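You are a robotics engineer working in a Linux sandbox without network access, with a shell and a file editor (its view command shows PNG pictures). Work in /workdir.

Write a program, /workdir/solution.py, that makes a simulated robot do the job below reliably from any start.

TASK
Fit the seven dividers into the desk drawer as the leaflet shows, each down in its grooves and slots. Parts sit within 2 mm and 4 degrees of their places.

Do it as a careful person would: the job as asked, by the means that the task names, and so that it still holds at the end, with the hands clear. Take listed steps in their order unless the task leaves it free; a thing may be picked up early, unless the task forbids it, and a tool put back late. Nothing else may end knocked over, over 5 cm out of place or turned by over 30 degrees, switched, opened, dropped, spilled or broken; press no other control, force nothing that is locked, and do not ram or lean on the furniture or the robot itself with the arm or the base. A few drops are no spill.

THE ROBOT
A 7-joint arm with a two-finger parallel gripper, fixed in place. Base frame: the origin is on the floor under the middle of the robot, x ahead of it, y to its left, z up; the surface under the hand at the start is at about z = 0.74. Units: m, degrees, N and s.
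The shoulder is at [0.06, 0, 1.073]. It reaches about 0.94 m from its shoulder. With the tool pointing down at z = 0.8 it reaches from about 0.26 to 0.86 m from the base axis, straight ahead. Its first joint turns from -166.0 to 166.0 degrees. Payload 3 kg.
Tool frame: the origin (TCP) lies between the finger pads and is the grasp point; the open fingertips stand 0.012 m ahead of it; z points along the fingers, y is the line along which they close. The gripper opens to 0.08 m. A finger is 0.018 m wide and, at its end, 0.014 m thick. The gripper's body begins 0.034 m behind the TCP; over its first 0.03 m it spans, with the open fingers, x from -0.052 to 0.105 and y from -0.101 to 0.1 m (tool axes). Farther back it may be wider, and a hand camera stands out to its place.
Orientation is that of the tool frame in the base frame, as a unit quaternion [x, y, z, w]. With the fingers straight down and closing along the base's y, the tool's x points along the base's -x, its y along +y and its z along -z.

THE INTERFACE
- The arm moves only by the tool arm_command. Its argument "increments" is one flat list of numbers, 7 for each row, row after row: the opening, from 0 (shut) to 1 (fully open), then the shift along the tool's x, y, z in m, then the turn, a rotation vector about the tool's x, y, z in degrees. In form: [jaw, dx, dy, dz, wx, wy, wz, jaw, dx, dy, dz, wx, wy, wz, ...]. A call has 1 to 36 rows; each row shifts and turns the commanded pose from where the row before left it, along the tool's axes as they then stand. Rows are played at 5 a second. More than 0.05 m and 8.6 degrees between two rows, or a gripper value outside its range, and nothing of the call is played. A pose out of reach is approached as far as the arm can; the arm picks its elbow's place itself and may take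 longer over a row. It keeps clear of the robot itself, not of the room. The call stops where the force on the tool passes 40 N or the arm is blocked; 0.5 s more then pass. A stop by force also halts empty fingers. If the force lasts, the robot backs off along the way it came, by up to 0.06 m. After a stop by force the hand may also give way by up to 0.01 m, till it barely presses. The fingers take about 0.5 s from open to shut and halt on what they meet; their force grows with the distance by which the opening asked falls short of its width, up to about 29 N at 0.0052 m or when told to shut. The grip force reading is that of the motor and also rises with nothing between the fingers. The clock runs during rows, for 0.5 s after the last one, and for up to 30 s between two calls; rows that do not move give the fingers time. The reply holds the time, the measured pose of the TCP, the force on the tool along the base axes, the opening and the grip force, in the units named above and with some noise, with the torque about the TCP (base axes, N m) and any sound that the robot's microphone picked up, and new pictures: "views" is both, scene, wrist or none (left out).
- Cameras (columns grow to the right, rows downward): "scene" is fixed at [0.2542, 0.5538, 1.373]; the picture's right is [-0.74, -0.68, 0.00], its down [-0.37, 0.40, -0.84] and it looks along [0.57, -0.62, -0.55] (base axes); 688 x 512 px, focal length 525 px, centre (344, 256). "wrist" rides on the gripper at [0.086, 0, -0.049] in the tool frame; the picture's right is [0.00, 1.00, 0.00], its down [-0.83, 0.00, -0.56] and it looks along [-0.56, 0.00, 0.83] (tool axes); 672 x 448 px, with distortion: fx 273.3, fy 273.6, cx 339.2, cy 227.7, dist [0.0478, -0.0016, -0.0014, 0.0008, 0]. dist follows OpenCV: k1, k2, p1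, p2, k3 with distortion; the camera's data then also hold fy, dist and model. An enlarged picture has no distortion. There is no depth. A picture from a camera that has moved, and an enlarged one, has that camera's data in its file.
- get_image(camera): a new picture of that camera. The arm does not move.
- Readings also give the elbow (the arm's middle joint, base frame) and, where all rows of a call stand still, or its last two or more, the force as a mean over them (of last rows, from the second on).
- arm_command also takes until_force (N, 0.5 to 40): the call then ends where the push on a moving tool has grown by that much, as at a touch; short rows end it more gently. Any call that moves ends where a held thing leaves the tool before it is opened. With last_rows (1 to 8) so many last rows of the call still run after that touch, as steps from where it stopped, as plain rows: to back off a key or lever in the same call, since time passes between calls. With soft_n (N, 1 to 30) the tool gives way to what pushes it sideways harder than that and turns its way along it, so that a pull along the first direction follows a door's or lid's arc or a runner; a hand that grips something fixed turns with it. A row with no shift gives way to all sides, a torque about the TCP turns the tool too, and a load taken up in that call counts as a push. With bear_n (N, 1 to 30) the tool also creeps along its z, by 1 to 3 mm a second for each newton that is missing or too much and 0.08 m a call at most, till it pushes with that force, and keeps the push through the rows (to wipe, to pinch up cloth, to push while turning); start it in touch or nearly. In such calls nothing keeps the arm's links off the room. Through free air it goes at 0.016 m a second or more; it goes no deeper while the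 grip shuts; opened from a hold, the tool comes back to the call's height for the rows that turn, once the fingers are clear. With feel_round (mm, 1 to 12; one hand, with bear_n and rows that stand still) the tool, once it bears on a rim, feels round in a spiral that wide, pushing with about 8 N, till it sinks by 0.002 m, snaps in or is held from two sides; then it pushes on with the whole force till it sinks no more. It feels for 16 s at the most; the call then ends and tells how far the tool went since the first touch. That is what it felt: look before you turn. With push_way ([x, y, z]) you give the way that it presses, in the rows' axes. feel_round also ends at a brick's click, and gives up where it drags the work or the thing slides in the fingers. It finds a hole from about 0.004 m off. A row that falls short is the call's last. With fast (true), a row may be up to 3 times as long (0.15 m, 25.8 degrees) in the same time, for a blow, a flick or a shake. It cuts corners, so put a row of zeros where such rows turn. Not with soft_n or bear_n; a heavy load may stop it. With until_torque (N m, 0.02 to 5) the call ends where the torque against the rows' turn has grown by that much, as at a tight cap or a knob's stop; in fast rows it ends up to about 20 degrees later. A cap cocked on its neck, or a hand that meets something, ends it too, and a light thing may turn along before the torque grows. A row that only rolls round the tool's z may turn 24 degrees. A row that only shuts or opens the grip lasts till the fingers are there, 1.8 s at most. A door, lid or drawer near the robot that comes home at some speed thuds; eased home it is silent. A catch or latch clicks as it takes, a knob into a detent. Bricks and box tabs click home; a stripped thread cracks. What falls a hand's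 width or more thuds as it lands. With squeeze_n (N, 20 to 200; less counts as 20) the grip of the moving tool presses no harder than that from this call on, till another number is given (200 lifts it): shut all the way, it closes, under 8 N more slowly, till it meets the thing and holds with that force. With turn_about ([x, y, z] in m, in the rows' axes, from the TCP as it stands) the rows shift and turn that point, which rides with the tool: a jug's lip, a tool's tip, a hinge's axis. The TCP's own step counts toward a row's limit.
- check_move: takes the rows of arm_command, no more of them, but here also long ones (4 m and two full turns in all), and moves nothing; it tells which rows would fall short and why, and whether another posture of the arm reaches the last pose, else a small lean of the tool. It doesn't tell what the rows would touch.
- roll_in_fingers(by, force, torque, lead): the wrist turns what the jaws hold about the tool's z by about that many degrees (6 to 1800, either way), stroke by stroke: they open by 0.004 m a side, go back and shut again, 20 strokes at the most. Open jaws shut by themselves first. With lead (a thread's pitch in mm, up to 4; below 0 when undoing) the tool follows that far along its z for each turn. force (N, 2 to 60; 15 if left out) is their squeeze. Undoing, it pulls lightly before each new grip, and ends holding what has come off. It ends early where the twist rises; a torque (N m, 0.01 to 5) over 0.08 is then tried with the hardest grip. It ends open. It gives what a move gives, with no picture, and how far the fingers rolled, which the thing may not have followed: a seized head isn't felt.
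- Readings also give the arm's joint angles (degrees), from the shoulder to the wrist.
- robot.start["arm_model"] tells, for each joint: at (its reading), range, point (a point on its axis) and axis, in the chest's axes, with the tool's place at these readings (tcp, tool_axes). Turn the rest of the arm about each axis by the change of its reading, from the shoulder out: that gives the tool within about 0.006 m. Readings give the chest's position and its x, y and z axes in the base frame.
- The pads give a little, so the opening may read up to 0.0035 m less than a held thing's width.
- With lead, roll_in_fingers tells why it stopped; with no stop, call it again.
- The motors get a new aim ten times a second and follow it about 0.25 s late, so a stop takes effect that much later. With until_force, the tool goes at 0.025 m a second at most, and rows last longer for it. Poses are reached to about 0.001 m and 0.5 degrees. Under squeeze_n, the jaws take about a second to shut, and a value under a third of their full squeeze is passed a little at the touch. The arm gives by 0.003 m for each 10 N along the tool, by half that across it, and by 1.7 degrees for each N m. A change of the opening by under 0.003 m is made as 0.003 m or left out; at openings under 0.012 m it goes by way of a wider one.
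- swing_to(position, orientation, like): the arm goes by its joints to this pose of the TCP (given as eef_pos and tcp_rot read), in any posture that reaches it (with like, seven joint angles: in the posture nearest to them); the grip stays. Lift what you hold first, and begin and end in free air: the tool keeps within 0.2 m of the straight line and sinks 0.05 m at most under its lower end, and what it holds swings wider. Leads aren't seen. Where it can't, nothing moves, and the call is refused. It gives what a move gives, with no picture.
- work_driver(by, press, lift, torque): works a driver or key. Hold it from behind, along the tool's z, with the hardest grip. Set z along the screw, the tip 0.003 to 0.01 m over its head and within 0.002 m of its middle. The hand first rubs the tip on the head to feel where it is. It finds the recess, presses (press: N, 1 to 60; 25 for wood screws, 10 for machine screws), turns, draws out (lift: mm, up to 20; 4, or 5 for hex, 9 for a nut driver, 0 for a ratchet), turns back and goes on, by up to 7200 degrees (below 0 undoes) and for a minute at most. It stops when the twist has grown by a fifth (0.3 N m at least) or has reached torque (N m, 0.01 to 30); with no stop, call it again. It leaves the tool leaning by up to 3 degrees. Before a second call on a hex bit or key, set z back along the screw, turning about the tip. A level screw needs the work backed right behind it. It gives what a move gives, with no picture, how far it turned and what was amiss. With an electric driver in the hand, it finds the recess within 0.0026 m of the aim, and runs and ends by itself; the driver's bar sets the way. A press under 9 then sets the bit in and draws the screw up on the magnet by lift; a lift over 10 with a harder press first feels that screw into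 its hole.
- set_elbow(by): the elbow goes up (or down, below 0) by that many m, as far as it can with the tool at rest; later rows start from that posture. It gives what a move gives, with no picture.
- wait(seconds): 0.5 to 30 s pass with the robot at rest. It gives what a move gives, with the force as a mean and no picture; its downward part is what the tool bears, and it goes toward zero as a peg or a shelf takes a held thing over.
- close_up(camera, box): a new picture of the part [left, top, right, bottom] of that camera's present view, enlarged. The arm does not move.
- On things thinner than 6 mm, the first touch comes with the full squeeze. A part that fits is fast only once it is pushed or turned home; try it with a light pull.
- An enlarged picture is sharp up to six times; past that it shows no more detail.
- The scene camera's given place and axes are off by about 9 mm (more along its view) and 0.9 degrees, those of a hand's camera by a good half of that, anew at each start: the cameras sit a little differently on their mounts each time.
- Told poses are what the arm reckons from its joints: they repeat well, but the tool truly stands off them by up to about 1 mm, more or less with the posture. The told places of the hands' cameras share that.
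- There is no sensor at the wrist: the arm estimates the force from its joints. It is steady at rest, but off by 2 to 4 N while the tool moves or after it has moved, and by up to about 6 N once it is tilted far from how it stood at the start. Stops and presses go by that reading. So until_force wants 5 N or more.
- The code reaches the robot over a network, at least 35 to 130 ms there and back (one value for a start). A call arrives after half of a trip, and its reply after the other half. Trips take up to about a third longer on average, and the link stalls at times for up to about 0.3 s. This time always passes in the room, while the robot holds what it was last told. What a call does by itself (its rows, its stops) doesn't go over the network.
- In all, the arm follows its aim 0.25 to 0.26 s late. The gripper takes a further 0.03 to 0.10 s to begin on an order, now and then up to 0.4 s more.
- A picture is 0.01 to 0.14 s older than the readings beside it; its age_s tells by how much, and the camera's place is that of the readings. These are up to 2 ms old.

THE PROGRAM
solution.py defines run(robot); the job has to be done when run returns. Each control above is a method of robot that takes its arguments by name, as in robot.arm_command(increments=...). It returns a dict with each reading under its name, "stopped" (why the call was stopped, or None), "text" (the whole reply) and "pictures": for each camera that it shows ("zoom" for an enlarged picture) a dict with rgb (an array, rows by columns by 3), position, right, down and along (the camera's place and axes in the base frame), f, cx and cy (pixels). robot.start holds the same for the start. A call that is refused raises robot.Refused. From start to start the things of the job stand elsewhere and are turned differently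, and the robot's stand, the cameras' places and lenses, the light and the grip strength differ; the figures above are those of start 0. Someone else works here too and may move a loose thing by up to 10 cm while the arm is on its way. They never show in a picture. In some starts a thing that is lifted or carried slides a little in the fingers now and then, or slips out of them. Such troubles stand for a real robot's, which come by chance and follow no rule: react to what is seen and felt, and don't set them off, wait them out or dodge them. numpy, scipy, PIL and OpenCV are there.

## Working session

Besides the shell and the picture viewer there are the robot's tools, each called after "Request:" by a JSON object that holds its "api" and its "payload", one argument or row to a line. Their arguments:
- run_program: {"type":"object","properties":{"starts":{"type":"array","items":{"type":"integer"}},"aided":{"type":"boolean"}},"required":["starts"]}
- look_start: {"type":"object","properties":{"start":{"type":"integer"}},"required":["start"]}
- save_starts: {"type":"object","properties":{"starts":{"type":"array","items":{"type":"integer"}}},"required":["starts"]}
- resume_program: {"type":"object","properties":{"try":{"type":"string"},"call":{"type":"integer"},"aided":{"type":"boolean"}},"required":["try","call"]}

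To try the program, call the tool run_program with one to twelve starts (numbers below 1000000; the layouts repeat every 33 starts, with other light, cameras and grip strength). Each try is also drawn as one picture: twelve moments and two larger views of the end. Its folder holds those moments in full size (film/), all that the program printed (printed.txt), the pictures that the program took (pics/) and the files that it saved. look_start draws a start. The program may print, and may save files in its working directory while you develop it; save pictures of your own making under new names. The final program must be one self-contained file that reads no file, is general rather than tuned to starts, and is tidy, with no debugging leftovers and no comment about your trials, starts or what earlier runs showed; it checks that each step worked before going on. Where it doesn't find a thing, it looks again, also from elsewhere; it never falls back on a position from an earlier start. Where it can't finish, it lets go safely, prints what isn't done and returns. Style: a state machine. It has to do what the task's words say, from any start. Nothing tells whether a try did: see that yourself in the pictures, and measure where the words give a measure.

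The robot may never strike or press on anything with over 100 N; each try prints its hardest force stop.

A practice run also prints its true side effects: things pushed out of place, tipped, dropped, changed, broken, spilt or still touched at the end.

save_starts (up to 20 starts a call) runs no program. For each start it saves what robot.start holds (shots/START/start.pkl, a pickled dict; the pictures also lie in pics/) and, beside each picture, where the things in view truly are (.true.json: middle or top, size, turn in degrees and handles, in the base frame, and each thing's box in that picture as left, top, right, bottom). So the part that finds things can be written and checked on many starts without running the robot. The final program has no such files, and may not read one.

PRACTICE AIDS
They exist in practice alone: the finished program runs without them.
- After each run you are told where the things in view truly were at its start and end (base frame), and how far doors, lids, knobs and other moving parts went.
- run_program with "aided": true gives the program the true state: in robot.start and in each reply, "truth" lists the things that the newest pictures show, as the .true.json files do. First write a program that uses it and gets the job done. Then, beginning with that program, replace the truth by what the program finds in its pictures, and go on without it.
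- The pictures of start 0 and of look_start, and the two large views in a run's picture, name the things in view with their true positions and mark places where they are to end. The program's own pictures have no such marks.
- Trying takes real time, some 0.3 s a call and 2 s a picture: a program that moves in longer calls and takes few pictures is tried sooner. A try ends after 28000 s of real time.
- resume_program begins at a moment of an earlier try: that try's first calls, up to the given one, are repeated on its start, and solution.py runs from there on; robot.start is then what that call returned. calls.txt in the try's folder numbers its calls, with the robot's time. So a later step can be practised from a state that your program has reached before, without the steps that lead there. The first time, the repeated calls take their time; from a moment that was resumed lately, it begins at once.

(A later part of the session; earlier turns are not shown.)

```bash
cd /workdir; cat > /tmp/lst.py <<'E'
import pickle,json,numpy as np
for s in range(36):
    d=pickle.load(open(f'shots/{s}/start.pkl','rb'))
    ths={}
    for cam in ('scene','wrist'):
        t=json.load(open(f'shots/{s}/pics/000_{cam}.true.json'))
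        for th in t['things']:
            ths[(th['name'],str(th.get('centre',th.get('top'))))]=th
    L=[t for t in ths.values() if t['name']=='long divider']
    a=np.radians(L[0]['yaw'])
    R=np.array([[np.cos(a),np.sin(a)],[-np.sin(a),np.cos(a)]])
    c=np.array(L[0]['centre'][:2])-R.T@np.array([0,.225])
    sh=[np.hypot(t['centre'][0]-0.06,t['centre'][1]) for t in ths.values() if 'divider' in t['name']]
    print(s,np.round(c,3),L[0]['yaw'],'maxreach',round(max(sh),3),d['eef_pos'],d['tcp_rot'],[(t['name'][:2],*np.round(R@(np.array(t['centre'][:2])-c)*1000).astype(int).tolist()) for t in ths.values() if t['name'].endswith('divider')], d['pictures']['wrist']['f'],d['pictures']['wrist']['cx'], d['pictures']['wrist']['dist'])
E
python3 /tmp/lst.py | cut -c1-330
python3 -c "
from PIL import Image
W=Image.new('RGB',(672*3,448*3))
for i in range(9):
    W.paste(Image.open(f'/workdir/shots/{i}/pics/000_wrist.png'),(672*(i%3),448*(i//3)))
W.save('/tmp/m.png')
"
```

```text
0 [ 0.715 -0.06 ] 0.0 maxreach 0.765 [0.4145, 0.1192, 1.028] [0.0, 1.0, 0.0, 0.0] [('lo', 0, 225), ('lo', 0, 270), ('cr', 0, 315), ('cr', 0, 360), ('sh', 0, -235), ('sh', 0, -285), ('sh', 0, -335)] 273.3 339.2 [ 0.0478 -0.0016 -0.0014  0.0008  0.    ]
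1 [0.442 0.569] 45.0 maxreach 0.834 [0.2455, 0.4604, 1.085] [0.001, 1.0, 0.0, 0.0] [('lo', 0, 225), ('lo', 0, 270), ('cr', 0, 316), ('cr', 1, 360), ('sh', 0, -235), ('sh', 1, -285), ('sh', 0, -335)] 273.3 339.2 [ 0.0478 -0.0016 -0.0014  0.0008  0.    ]
2 [0.442 0.569] 45.0 maxreach 0.834 [0.4746, 0.052, 1.0114] [-0.001, 1.0, 0.0, -0.001] [('lo', 0, 225), ('lo', 0, 270), ('cr', 0, 316), ('cr', 0, 361), ('sh', 0, -235), ('sh', 0, -284), ('sh', 0, -335)] 273.3 339.2 [ 0.0478 -0.0016 -0.0014  0.0008  0.    ]
3 [ 0.665 -0.01 ] 0.0 maxreach 0.699 [0.4661, -0.1204, 1.0157] [0.0, 1.0, 0.0, 0.0] [('lo', 0, 225), ('lo', 0, 270), ('cr', 0, 315), ('cr', 0, 360), ('sh', 0, -235), ('sh', 0, -285), ('sh', 0, -335)] 273.3 339.2 [ 0.0478 -0.0016 -0.0014  0.0008  0.    ]
4 [ 0.715 -0.06 ] 0.0 maxreach 0.765 [0.383, 0.2983, 1.0204] [0.0, 1.0, 0.0, 0.0] [('lo', 0, 225), ('lo', 0, 270), ('cr', 0, 315), ('cr', 0, 360), ('sh', 0, -235), ('sh', 0, -285), ('sh', 0, -335)] 273.3 339.2 [ 0.0478 -0.0016 -0.0014  0.0008  0.    ]
5 [ 0.665 -0.01 ] 0.0 maxreach 0.699 [0.3958, 0.1092, 1.1137] [-0.001, 1.0, 0.0, 0.0] [('lo', 0, 225), ('lo', 0, 270), ('cr', 0, 315), ('cr', 0, 360), ('sh', 0, -235), ('sh', 0, -285), ('sh', 0, -335)] 273.3 339.2 [ 0.0478 -0.0016 -0.0014  0.0008  0.    ]
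6 [ 0.665 -0.01 ] 0.0 maxreach 0.699 [0.51, -0.0901, 1.0203] [0.0, 1.0, 0.0, 0.0] [('lo', 0, 225), ('lo', 0, 270), ('cr', 0, 315), ('cr', 0, 360), ('sh', 0, -235), ('sh', 0, -285), ('sh', 0, -335)] 273.3 339.2 [ 0.0478 -0.0016 -0.0014  0.0008  0.    ]
7 [0.665 0.04 ] 0.0 maxreach 0.725 [0.427, -0.0079, 1.0153] [0.0, 1.0, 0.0, 0.0] [('lo', 0, 225), ('lo', 0, 270), ('cr', 0, 315), ('cr', 0, 360), ('sh', 0, -235), ('sh', 0, -285), ('sh', 0, -335)] 273.3 339.2 [ 0.0478 -0.0016 -0.0014  0.0008  0.    ]
8 [0.548 0.534] 45.0 maxreach 0.822 [0.4192, 0.2442, 1.042] [0.0, 1.0, 0.0, 0.0] [('lo', 0, 225), ('lo', 0, 270), ('cr', 0, 316), ('cr', -1, 360), ('sh', 0, -235), ('sh', 0, -286), ('sh', 0, -335)] 273.3 339.2 [ 0.0478 -0.0016 -0.0014  0.0008  0.    ]
9 [ 0.665 -0.01 ] 0.0 maxreach 0.699 [0.3639, -0.1903, 1.028] [-0.001, 1.0, 0.0, 0.0] [('lo', 0, 225), ('lo', 0, 270), ('cr', 0, 315), ('cr', 0, 360), ('sh', 0, -235), ('sh', 0, -285), ('sh', 0, -335)] 273.3 339.2 [ 0.0478 -0.0016 -0.0014  0.0008  0.    ]
10 [ 0.665 -0.06 ] 0.0 maxreach 0.723 [0.3993, -0.2755, 1.0498] [0.0, 1.0, 0.0, 0.0] [('lo', 0, 225), ('lo', 0, 270), ('cr', 0, 315), ('cr', 0, 360), ('sh', 0, -235), ('sh', 0, -285), ('sh', 0, -335)] 273.3 339.2 [ 0.0478 -0.0016 -0.0014  0.0008  0.    ]
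11 [0.513 0.499] 45.0 maxreach 0.779 [0.1585, 0.4269, 1.0408] [0.0, 1.0, 0.0, 0.001] [('lo', 0, 225), ('lo', -1, 270), ('cr', -1, 315), ('cr', -1, 360), ('sh', -1, -235), ('sh', -1, -285), ('sh', -1, -336)] 273.3 339.2 [ 0.0478 -0.0016 -0.0014  0.0008  0.    ]
12 [0.477 0.534] 45.0 maxreach 0.805 [0.0513, 0.5369, 1.011] [0.001, 1.0, -0.001, 0.0] [('lo', 0, 225), ('lo', 1, 270), ('cr', 1, 315), ('cr', 0, 359), ('sh', 1, -235), ('sh', 0, -286), ('sh', 0, -335)] 273.3 339.2 [ 0.0478 -0.0016 -0.0014  0.0008  0.    ]
13 [0.583 0.499] 45.0 maxreach 0.804 [0.4729, 0.1081, 1.024] [0.0, 1.0, 0.0, 0.0] [('lo', 0, 225), ('lo', -1, 270), ('cr', 0, 314), ('cr', 0, 359), ('sh', 0, -236), ('sh', 0, -286), ('sh', 0, -335)] 273.3 339.2 [ 0.0478 -0.0016 -0.0014  0.0008  0.    ]
14 [0.665 0.09 ] 0.0 maxreach 0.754 [0.4875, 0.0188, 1.0181] [0.002, 1.0, 0.0, 0.0] [('lo', 0, 225), ('lo', 0, 270), ('cr', 0, 315), ('cr', 0, 360), ('sh', 0, -235), ('sh', 0, -285), ('sh', 0, -335)] 273.3 339.2 [ 0.0478 -0.0016 -0.0014  0.0008  0.    ]
15 [0.548 0.534] 45.0 maxreach 0.822 [0.4005, 0.09, 1.0826] [0.0, 1.0, 0.0, 0.0] [('lo', 0, 225), ('lo', 0, 270), ('cr', 0, 316), ('cr', -1, 360), ('sh', 0, -235), ('sh', 0, -286), ('sh', 0, -335)] 273.3 339.2 [ 0.0478 -0.0016 -0.0014  0.0008  0.    ]
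16 [0.665 0.09 ] 0.0 maxreach 0.754 [0.5194, 0.0704, 1.0594] [0.0, 1.0, 0.0, 0.0] [('lo', 0, 225), ('lo', 0, 270), ('cr', 0, 315), ('cr', 0, 360), ('sh', 0, -235), ('sh', 0, -285), ('sh', 0, -335)] 273.3 339.2 [ 0.0478 -0.0016 -0.0014  0.0008  0.    ]
17 [0.513 0.499] 45.0 maxreach 0.779 [0.3764, 0.3064, 1.0984] [0.0, 1.0, 0.0, 0.0] [('lo', 0, 225), ('lo', -1, 270), ('cr', -1, 315), ('cr', -1, 360), ('sh', -1, -235), ('sh', -1, -285), ('sh', -1, -336)] 273.3 339.2 [ 0.0478 -0.0016 -0.0014  0.0008  0.    ]
18 [0.442 0.569] 45.0 maxreach 0.834 [0.4663, 0.2543, 1.064] [0.001, 1.0, 0.0, 0.0] [('lo', 0, 225), ('lo', 0, 270), ('cr', 0, 316), ('cr', 0, 361), ('sh', 0, -235), ('sh', 0, -284), ('sh', 0, -335)] 273.3 339.2 [ 0.0478 -0.0016 -0.0014  0.0008  0.    ]
19 [ 0.665 -0.01 ] 0.0 maxreach 0.699 [0.4651, -0.2121, 1.0339] [0.0, 1.0, 0.0, 0.0] [('lo', 0, 225), ('lo', 0, 270), ('cr', 0, 315), ('cr', 0, 360), ('sh', 0, -235), ('sh', 0, -285), ('sh', 0, -335)] 273.3 339.2 [ 0.0478 -0.0016 -0.0014  0.0008  0.    ]
20 [ 0.665 -0.06 ] 0.0 maxreach 0.723 [0.3675, 0.1533, 1.0243] [0.0, 1.0, 0.0, 0.0] [('lo', 0, 225), ('lo', 0, 270), ('cr', 0, 315), ('cr', 0, 360), ('sh', 0, -235), ('sh', 0, -285), ('sh', 0, -335)] 273.3 339.2 [ 0.0478 -0.0016 -0.0014  0.0008  0.    ]
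21 [ 0.665 -0.06 ] 0.0 maxreach 0.723 [0.4306, 0.0402, 1.0357] [0.0, 1.0, 0.0, 0.0] [('lo', 0, 225), ('lo', 0, 270), ('cr', 0, 315), ('cr', 0, 360), ('sh', 0, -235), ('sh', 0, -285), ('sh', 0, -335)] 273.3 339.2 [ 0.0478 -0.0016 -0.0014  0.0008  0.    ]
22 [0.477 0.534] 45.0 maxreach 0.805 [0.102, 0.4432, 1.1007] [0.0, 1.0, 0.001, 0.0] [('lo', 0, 225), ('lo', 1, 270), ('cr', 1, 315), ('cr', 0, 359), ('sh', 1, -235), ('sh', 0, -286), ('sh', 0, -335)] 273.3 339.2 [ 0.0478 -0.0016 -0.0014  0.0008  0.    ]
23 [ 0.715 -0.06 ] 0.0 maxreach 0.765 [0.4635, -0.2099, 1.1152] [0.0, 1.0, 0.001, 0.0] [('lo', 0, 225), ('lo', 0, 270), ('cr', 0, 315), ('cr', 0, 360), ('sh', 0, -235), ('sh', 0, -285), ('sh', 0, -335)] 273.3 339.2 [ 0.0478 -0.0016 -0.0014  0.0008  0.    ]
24 [0.665 0.09 ] 0.0 maxreach 0.754 [0.422, 0.1771, 1.0769] [0.001, 1.0, 0.0, 0.001] [('lo', 0, 225), ('lo', 0, 270), ('cr', 0, 315), ('cr', 0, 360), ('sh', 0, -235), ('sh', 0, -285), ('sh', 0, -335)] 273.3 339.2 [ 0.0478 -0.0016 -0.0014  0.0008  0.    ]
25 [0.583 0.428] 45.0 maxreach 0.784 [0.3915, 0.0394, 1.1029] [-0.002, 1.0, 0.0, 0.0] [('lo', 0, 225), ('lo', 0, 270), ('cr', 1, 315), ('cr', 0, 359), ('sh', 1, -235), ('sh', 0, -286), ('sh', 0, -335)] 273.3 339.2 [ 0.0478 -0.0016 -0.0014  0.0008  0.    ]
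26 [ 0.665 -0.01 ] 0.0 maxreach 0.699 [0.4716, -0.0056, 1.0525] [0.001, 1.0, 0.0, 0.0] [('lo', 0, 225), ('lo', 0, 270), ('cr', 0, 315), ('cr', 0, 360), ('sh', 0, -235), ('sh', 0, -285), ('sh', 0, -335)] 273.3 339.2 [ 0.0478 -0.0016 -0.0014  0.0008  0.    ]
27 [ 0.665 -0.01 ] 0.0 maxreach 0.699 [0.3745, -0.2506, 1.1013] [0.0, 1.0, 0.001, 0.0] [('lo', 0, 225), ('lo', 0, 270), ('cr', 0, 315), ('cr', 0, 360), ('sh', 0, -235), ('sh', 0, -285), ('sh', 0, -335)] 273.3 339.2 [ 0.0478 -0.0016 -0.0014  0.0008  0.    ]
28 [0.665 0.04 ] 0.0 maxreach 0.725 [0.4608, 0.2621, 1.057] [0.0, 1.0, 0.0, 0.0] [('lo', 0, 225), ('lo', 0, 270), ('cr', 0, 315), ('cr', 0, 360), ('sh', 0, -235), ('sh', 0, -285), ('sh', 0, -335)] 273.3 339.2 [ 0.0478 -0.0016 -0.0014  0.0008  0.    ]
29 [0.583 0.428] 45.0 maxreach 0.784 [0.4459, 0.2348, 1.0766] [0.001, 1.0, 0.0, 0.0] [('lo', 0, 225), ('lo', 1, 270), ('cr', 0, 314), ('cr', 0, 359), ('sh', 0, -236), ('sh', 0, -286), ('sh', 0, -335)] 273.3 339.2 [ 0.0478 -0.0016 -0.0014  0.0008  0.    ]
30 [ 0.665 -0.06 ] 0.0 maxreach 0.723 [0.4491, -0.1831, 1.0129] [0.001, 1.0, 0.0, -0.001] [('lo', 0, 225), ('lo', 0, 270), ('cr', 0, 315), ('cr', 0, 360), ('sh', 0, -235), ('sh', 0, -285), ('sh', 0, -335)] 273.3 339.2 [ 0.0478 -0.0016 -0.0014  0.0008  0.    ]
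31 [0.513 0.499] 45.0 maxreach 0.779 [0.1559, 0.5075, 1.09] [0.0, 1.0, 0.0, -0.001] [('lo', 0, 225), ('lo', -1, 270), ('cr', -1, 315), ('cr', -1, 360), ('sh', -1, -235), ('sh', -1, -285), ('sh', -1, -336)] 273.3 339.2 [ 0.0478 -0.0016 -0.0014  0.0008  0.    ]
32 [ 0.665 -0.01 ] 0.0 maxreach 0.699 [0.4013, 0.0851, 1.0673] [0.0, 1.0, 0.0, -0.002] [('lo', 0, 225), ('lo', 0, 270), ('cr', 0, 315), ('cr', 0, 360), ('sh', 0, -235), ('sh', 0, -285), ('sh', 0, -335)] 273.3 339.2 [ 0.0478 -0.0016 -0.0014  0.0008  0.    ]
33 [ 0.715 -0.06 ] 0.0 maxreach 0.765 [0.4662, -0.028, 1.0185] [0.0, 1.0, 0.0, 0.0] [('lo', 0, 225), ('lo', 0, 270), ('cr', 0, 315), ('cr', 0, 360), ('sh', 0, -235), ('sh', 0, -285), ('sh', 0, -335)] 273.3 339.2 [ 0.0478 -0.0016 -0.0014  0.0008  0.    ]
34 [0.442 0.569] 45.0 maxreach 0.834 [0.3992, 0.392, 1.0151] [-0.001, 1.0, -0.001, 0.0] [('lo', 0, 225), ('lo', 0, 270), ('cr', 0, 316), ('cr', 1, 360), ('sh', 0, -235), ('sh', 1, -285), ('sh', 0, -335)] 273.3 339.2 [ 0.0478 -0.0016 -0.0014  0.0008  0.    ]
35 [0.442 0.569] 45.0 maxreach 0.834 [0.1729, 0.3714, 1.0258] [0.0, 1.0, 0.001, 0.0] [('lo', 0, 225), ('lo', 0, 270), ('cr', 0, 316), ('cr', 1, 360), ('sh', 0, -235), ('sh', 1, -285), ('sh', 0, -335)] 273.3 339.2 [ 0.0478 -0.0016 -0.0014  0.0008  0.    ]
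```

View /tmp/m.png

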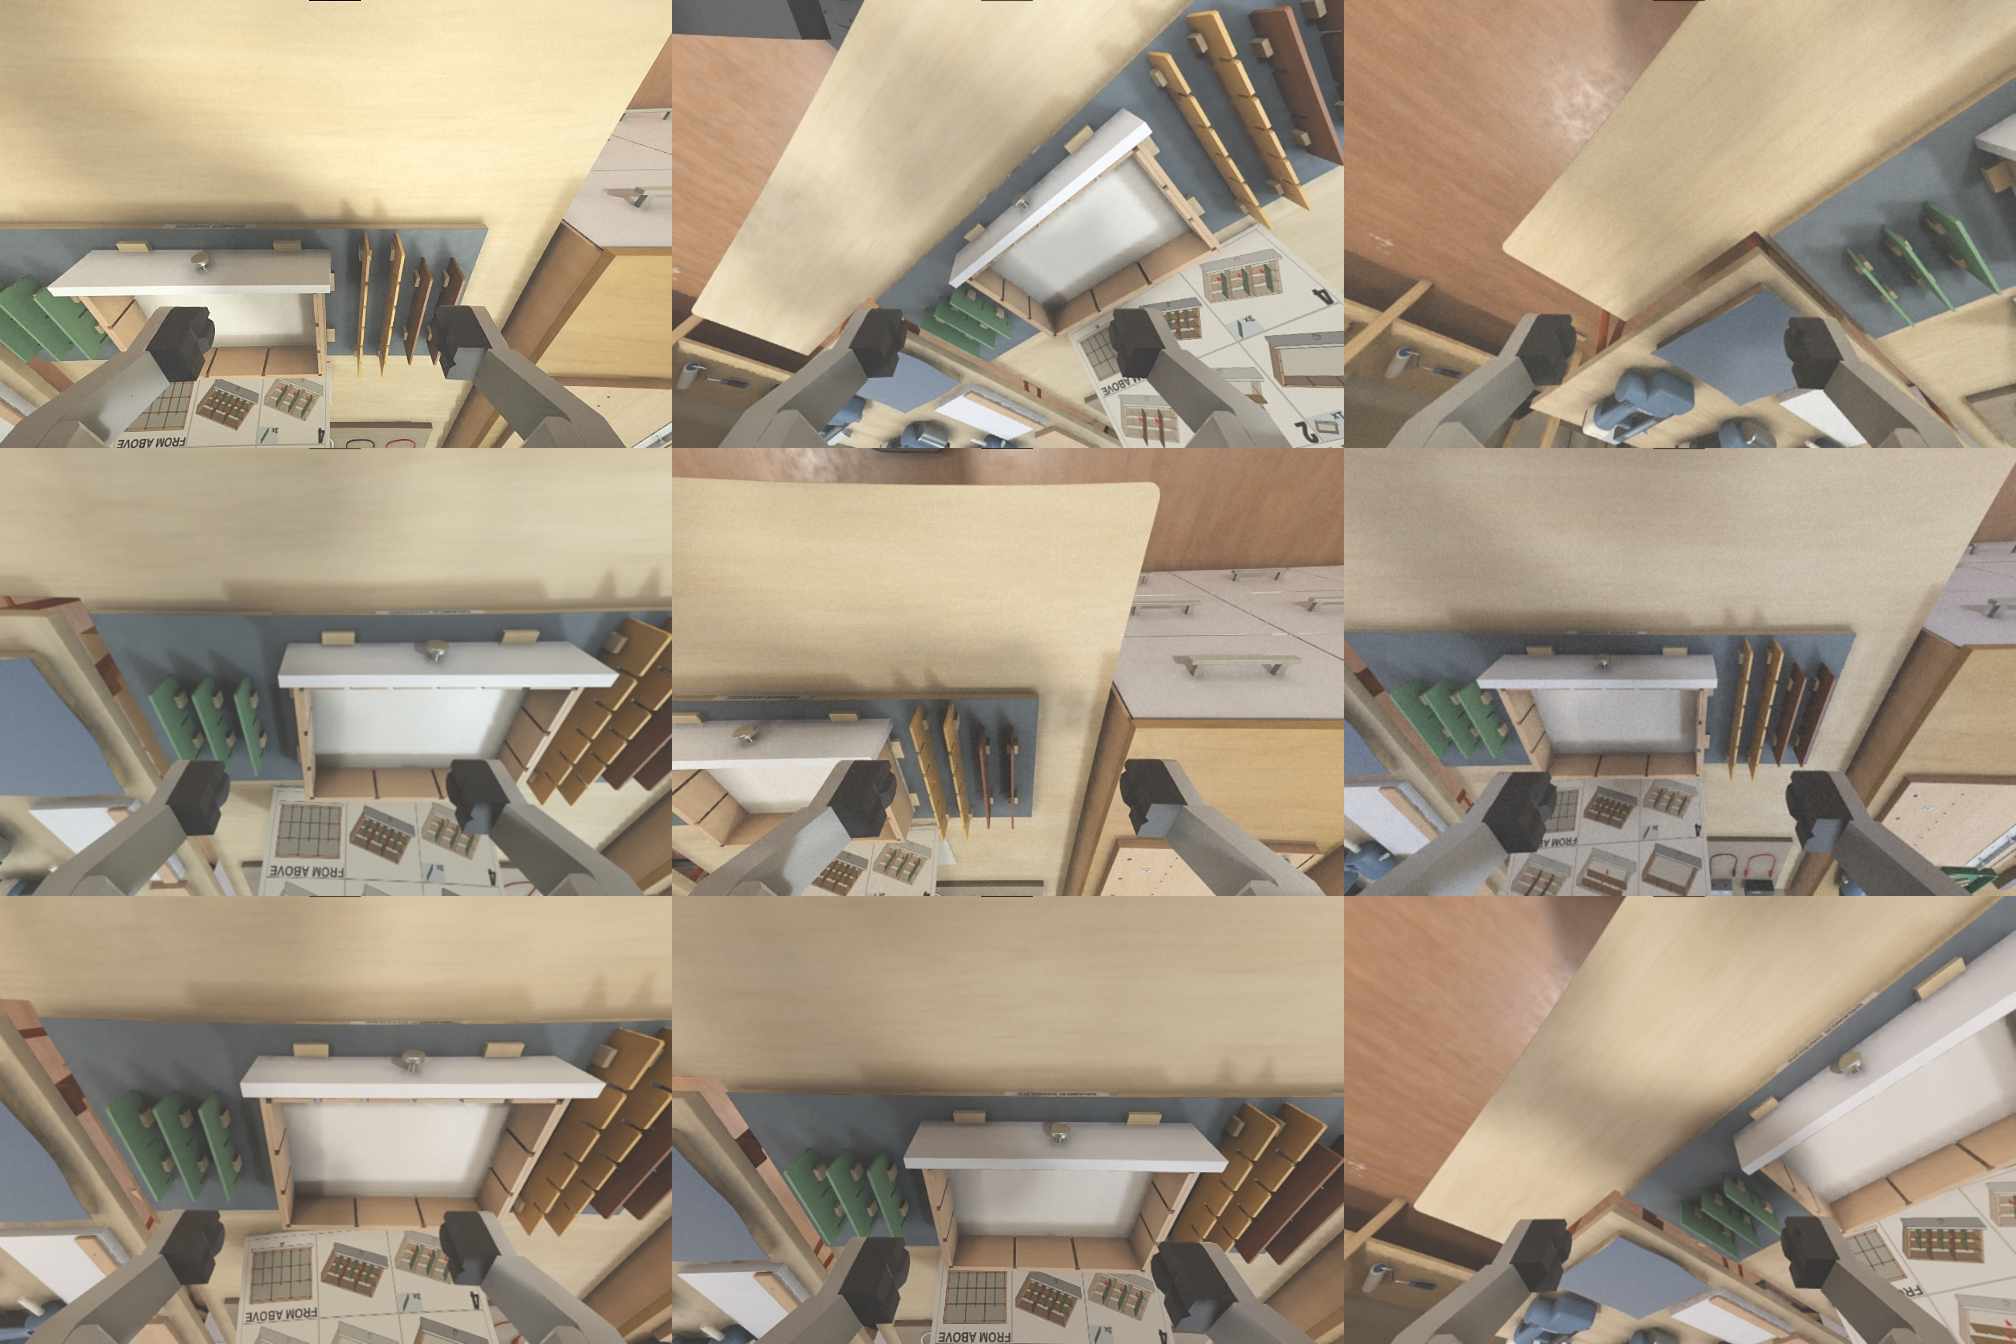

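```bash
cd /workdir; cat > solution.py <<'E'
import numpy as np, pickle
from scipy.spatial.transform import Rotation as Rot

def down(yaw, pitch=0):
    return Rot.from_euler('z', yaw, degrees=True)*Rot.from_euler('y', pitch, degrees=True)*Rot.from_quat([0,1,0,0])

class A:
    def __init__(s, robot):
        s.r=robot; s.last=robot.start; s.jaw=1.0; s.log=[]
        s.p=np.array(s.last['eef_pos']); s.R=Rot.from_quat(s.last['tcp_rot'])
    def go(s,p,R,jaw=None,**kw):
        if jaw is not None: s.jaw=jaw
        p=np.array(p,float)
        p0=np.array(s.last['eef_pos']); R0=Rot.from_quat(s.last['tcp_rot'])
        rv=(R0.inv()*R).as_rotvec()
        n=int(max(1,np.ceil(np.linalg.norm(p-p0)/0.04),np.ceil(np.degrees(np.linalg.norm(rv))/8)))
        rows=[]
        for i in range(n):
            Ri=R0*Rot.from_rotvec(rv*i/n)
            rows+= [s.jaw,*Ri.inv().apply((p-p0)/n),*np.degrees(rv/n)]
        rows+=[s.jaw,0,0,0,0,0,0]*2
        s.last=s.r.arm_command(increments=[float(x) for x in rows],**kw)
        print('go',p,s.last['eef_pos'],s.last['tcp_rot'],s.last['stopped'],s.last['contact_force'],s.last['joint angles'])
        return s.last
    def snap(s,name,cam='wrist',box=None):
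        r=s.r.get_image(camera=cam) if box is None else s.r.close_up(camera=cam,box=box)
        s.log.append((name,r))
        if len(s.log)<3: print(r['text'], {k:v for k,v in list(r['pictures'].values())[0].items() if k!='rgb'})
        return r

def run(robot):
    a=A(robot)
    print(robot.start.get('truth'))
    c=np.array([0.665,-0.01,0])
    a.snap('leafscene','scene',[200,190,350,330])
    a.go(c+[-0.05,0,1.0],down(0,-10),views='wrist')
    a.snap('leaf')
    a.snap('leafzoom','wrist',[170,200,500,448])
    a.go(c+[0.0,0,1.0],down(0,20))
    a.snap('top')
    a.snap('topzoom','wrist',[170,70,500,320])
    a.go(c+[0,0.29,0.95],down(0,20))
    a.snap('L')
    a.go(c+[0,-0.29,0.95],down(0,20))
    a.snap('R')
    a.go(c+[0,-0.25,0.93],down(-90,0))
    a.snap('Rside')
    a.go(c+[0,0.0,0.93],down(-90,0))
    a.snap('mid-90')
    a.go(c+[0,0.0,0.93],down(0,0))
    a.snap('mid0')
    a.go(c+[0,0.0,0.93],down(90,0))
    a.snap('mid90')
    a.go(c+[0,0.2,0.93],down(90,0))
    a.snap('Lside')
    pickle.dump(a.log,open('log.pkl','wb'))
E
```

```text
(no output)
```

Request:
{"api": "run_program", "payload": {
  "starts": [3],
  "aided": true
}}

```text
start 3: the program ran to its end; ended at 25 s after 21 calls; force stops 0; side effects: none; picture: runs/003_start3/film.png
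truly, at the start (base frame, m): long divider middle [0.665, 0.215, 0.78], turned 0.0 degrees; long divider middle [0.665, 0.26, 0.78], turned 0.0 degrees; cross divider middle [0.665, 0.305, 0.78], turned 0.0 degrees; cross divider middle [0.665, 0.35, 0.78], turned 0.0 degrees; short divider middle [0.665, -0.245, 0.78], turned 0.0 degrees; short divider middle [0.665, -0.295, 0.78], turned 0.0 degrees; short divider middle [0.665, -0.345, 0.78], turned 0.0 degrees; grooved desk drawer middle [0.658, -0.01, 0.792], turned -90.0 degrees; divider kit board middle [0.665, -0.01, 0.756], turned -90.0 degrees
truly, at the end (base frame, m): long divider middle [0.665, 0.215, 0.78], turned 0.0 degrees; long divider middle [0.665, 0.26, 0.78], turned 0.0 degrees; cross divider middle [0.665, 0.305, 0.78], turned 0.0 degrees; cross divider middle [0.665, 0.35, 0.78], turned 0.0 degrees; short divider middle [0.665, -0.245, 0.78], turned 0.0 degrees; short divider middle [0.665, -0.295, 0.78], turned 0.0 degrees; short divider middle [0.665, -0.345, 0.78], turned 0.0 degrees; grooved desk drawer middle [0.658, -0.01, 0.792], turned -90.0 degrees; divider kit board middle [0.665, -0.01, 0.756], turned -90.0 degrees; divider leaflet middle [0.972, -0.045, 0.873], turned -95.0 degrees
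vider', 'centre': [0.665, -0.295, 0.78], 'size': [0.156, 0.004, 0.05], 'yaw': 0.0, 'tilt': 0, 'foot_top_z': [0.755, 0.805]}, {'name': 'short divider', 'centre': [0.665, -0.345, 0.78], 'size': [0.156, 0.004, 0.05], 'yaw': 0.0, 'tilt': 0, 'foot_top_z': [0.755, 0.805]}, {'name': 'grooved desk drawer', 'centre': [0.658, -0.01, 0.792], 'size': [0.348, 0.269, 0.074], 'yaw': -90.0, 'tilt': 0, 'foot_top_z': [0.755, 0.829]}, {'name': 'divider kit board', 'centre': [0.665, -0.01, 0.756], 'size': [0.8, 0.32, 0.033], 'yaw': -90.0, 'tilt': 0, 'foot_top_z': [0.74, 0.773]}]
3.66 times; it has an f, cx and cy of its own {'position': array([0.2256, 0.3834, 1.8468]), 'right': array([-0.7077, -0.7065,  0.    ]), 'down': array([-0.5387,  0.5396, -0.647 ]), 'along': array([ 0.4571, -0.4579, -0.7625]), 'f': 1288.6, 'cx': 596.3, 'cy': 241.4, 'age_s': 0.019}
go [ 0.615 -0.01   1.   ] [0.615, -0.0098, 1.0002] [0.002, 0.996, 0.001, 0.086] None [0.2, 0.6, -0.1] [6.8, 1.9, -7.9, 130.3, 0.8, 37.9, -1.4]
taken {'position': array([ 0.5225, -0.0094,  1.0341]), 'right': array([0.003, 1.   , 0.003]), 'down': array([ 0.7182, -0.0042,  0.6958]), 'along': array([ 6.958e-01,  1.000e-04, -7.182e-01]), 'f': 273.3, 'cx': 339.2, 'cy': 227.7, 'fy': 273.6, 'dist': array([ 0.0478, -0.0016, -0.0014,  0.0008,  0.    ]), 'model': 'radial', 'age_s': 0.048}
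go [ 0.665 -0.01   1.   ] [0.665, -0.0098, 0.9997] [-0.002, 0.985, -0.003, -0.172] None [0.3, 2.0, -0.1] [5.4, 26.0, -7.5, 90.7, 2.3, 83.3, -2.8]
go [0.665 0.28  0.95 ] [0.6653, 0.2801, 0.9507] [-0.002, 0.985, 0.0, -0.174] None [-0.5, 0.7, -0.2] [21.3, 40.0, 1.8, 75.2, 6.5, 83.5, 20.9]
go [ 0.665 -0.3    0.95 ] [0.6618, -0.3008, 0.9488] [0.001, 0.985, 0.001, -0.174] None [1.2, 0.7, 0.5] [-15.3, 41.9, -12.9, 73.4, -0.1, 83.6, -26.2]
go [ 0.665 -0.26   0.93 ] [0.6654, -0.2601, 0.9303] [0.71, 0.705, 0.001, 0.001] None [-1.3, -0.9, 0.7] [0.6, 30.7, -27.2, 100.8, 17.2, 52.5, 56.5]
go [ 0.665 -0.01   0.93 ] [0.6637, -0.0101, 0.9299] [0.706, 0.708, -0.003, -0.002] None [-0.5, -0.2, -0.6] [21.1, 21.0, -23.3, 114.2, 11.0, 47.3, 81.7]
go [ 0.665 -0.01   0.93 ] [0.6647, -0.01, 0.9297] [0.001, 1.0, -0.001, 0.002] None [1.1, 0.3, -0.4] [8.2, 19.6, -9.5, 114.7, 4.3, 45.8, -3.8]
go [ 0.665 -0.01   0.93 ] [0.6646, -0.0102, 0.9293] [0.707, -0.707, 0.001, -0.001] None [1.5, 0.3, 0.3] [-2.5, 19.4, 1.6, 114.6, -0.7, 45.9, -90.5]
go [0.665 0.19  0.93 ] [0.6653, 0.1901, 0.9301] [0.707, -0.707, 0.001, -0.001] None [0.4, -0.6, 0.7] [10.8, 24.0, 7.2, 107.5, -4.0, 48.6, -70.0]
```

Request:
{"api": "look_start", "payload": {
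  "start": 7
}}

```text
t: 0.0
eef_pos: [0.427, -0.0079, 1.0153]
tcp_rot: [0.0, 1.0, 0.0, 0.0]
contact_force: [0.0, 0.0, 0.0]
torque: [0.0, 0.0, 0.0]
width: 0.0799
grip_force: 0.1
joint angles: [-0.2, -28.0, -1.1, 155.5, -0.6, 52.5, -0.8]
elbow: [-0.016, -0.0011, 1.3909]
chest position: [0.0, 0.0001, 1.0732]
chest axes: [[1.0, 0.0, 0.0], [0.0, 1.0, 0.0], [0.0, 0.0, 1.0]]
pictures: runs/004_start7/pics/000_scene.png, runs/004_start7/pics/000_wrist.png
```

```bash
cd /workdir; ls -R runs/003_start3 | head -60; cat runs/003_start3/calls.txt; ls runs/004_start7/pics
```

```text
runs/003_start3:
calls.txt
film
film.png
log.pkl
pics
printed.txt
solution.py

runs/003_start3/film:
00_0s.png
01_0s.png
02_6s.png
03_6s.png
04_14s.png
05_14s.png
06_20s.png
07_20s.png
08_25s.png
09_25s.png
10_25s.png
11_25s.png

runs/003_start3/pics:
000_scene.json
000_scene.png
000_wrist.json
000_wrist.png
001_zoom.json
001_zoom.png
002_wrist.json
002_wrist.png
003_wrist.json
003_wrist.png
004_zoom.json
004_zoom.png
006_wrist.json
006_wrist.png
007_zoom.json
007_zoom.png
010_wrist.json
010_wrist.png
012_wrist.json
012_wrist.png
015_wrist.json
015_wrist.png
017_wrist.json
017_wrist.png
020_wrist.json
020_wrist.png
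022_wrist.json
022_wrist.png
025_wrist.json
025_wrist.png
1 0.0 s close_up
2 2.0 s arm_command
3 2.0 s get_image
4 2.1 s close_up
5 3.9 s arm_command
6 3.9 s get_image
7 4.0 s close_up
8 6.5 s arm_command
9 6.5 s get_image
10 10.6 s arm_command
11 10.7 s get_image
12 14.0 s arm_command
13 14.1 s get_image
14 16.4 s arm_command
15 16.5 s get_image
16 19.8 s arm_command
17 19.9 s get_image
18 23.2 s arm_command
19 23.2 s get_image
20 25.4 s arm_command
21 25.4 s get_image
000_scene.json
000_scene.png
000_wrist.json
000_wrist.png
```

View /workdir/runs/003_start3/film.png

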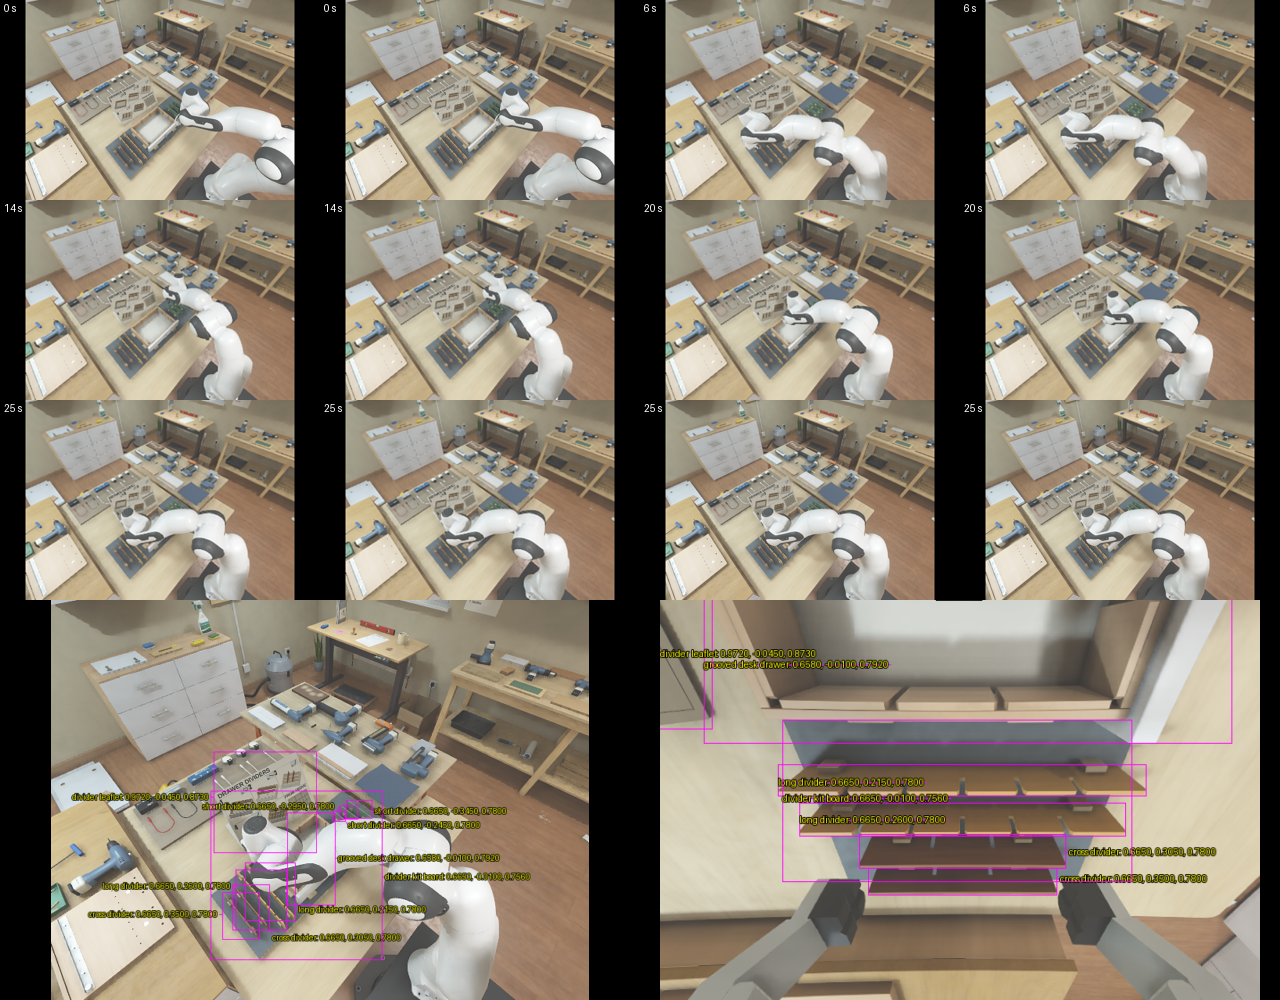

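```bash
cd /workdir/runs/003_start3/pics; python3 -c "
from PIL import Image
import glob
for f in sorted(glob.glob('*.png')): print(f,Image.open(f).size)
im=Image.open('004_zoom.png').rotate(180); im=im.resize((im.width*2,im.height*2),Image.LANCZOS); im.save('/tmp/a.png')
W=Image.new('RGB',(672*3,448*3))
for i,n in enumerate(['003','006','010','012','015','017','020','022','025']):
    W.paste(Image.open(n+'_wrist.png'),(672*(i%3),448*(i//3)))
W.save('/tmp/m.png')
"
```

```text
000_scene.png (688, 512)
000_wrist.png (672, 448)
001_zoom.png (688, 512)
002_wrist.png (672, 448)
003_wrist.png (672, 448)
004_zoom.png (672, 448)
006_wrist.png (672, 448)
007_zoom.png (672, 448)
010_wrist.png (672, 448)
012_wrist.png (672, 448)
015_wrist.png (672, 448)
017_wrist.png (672, 448)
020_wrist.png (672, 448)
022_wrist.png (672, 448)
025_wrist.png (672, 448)
```

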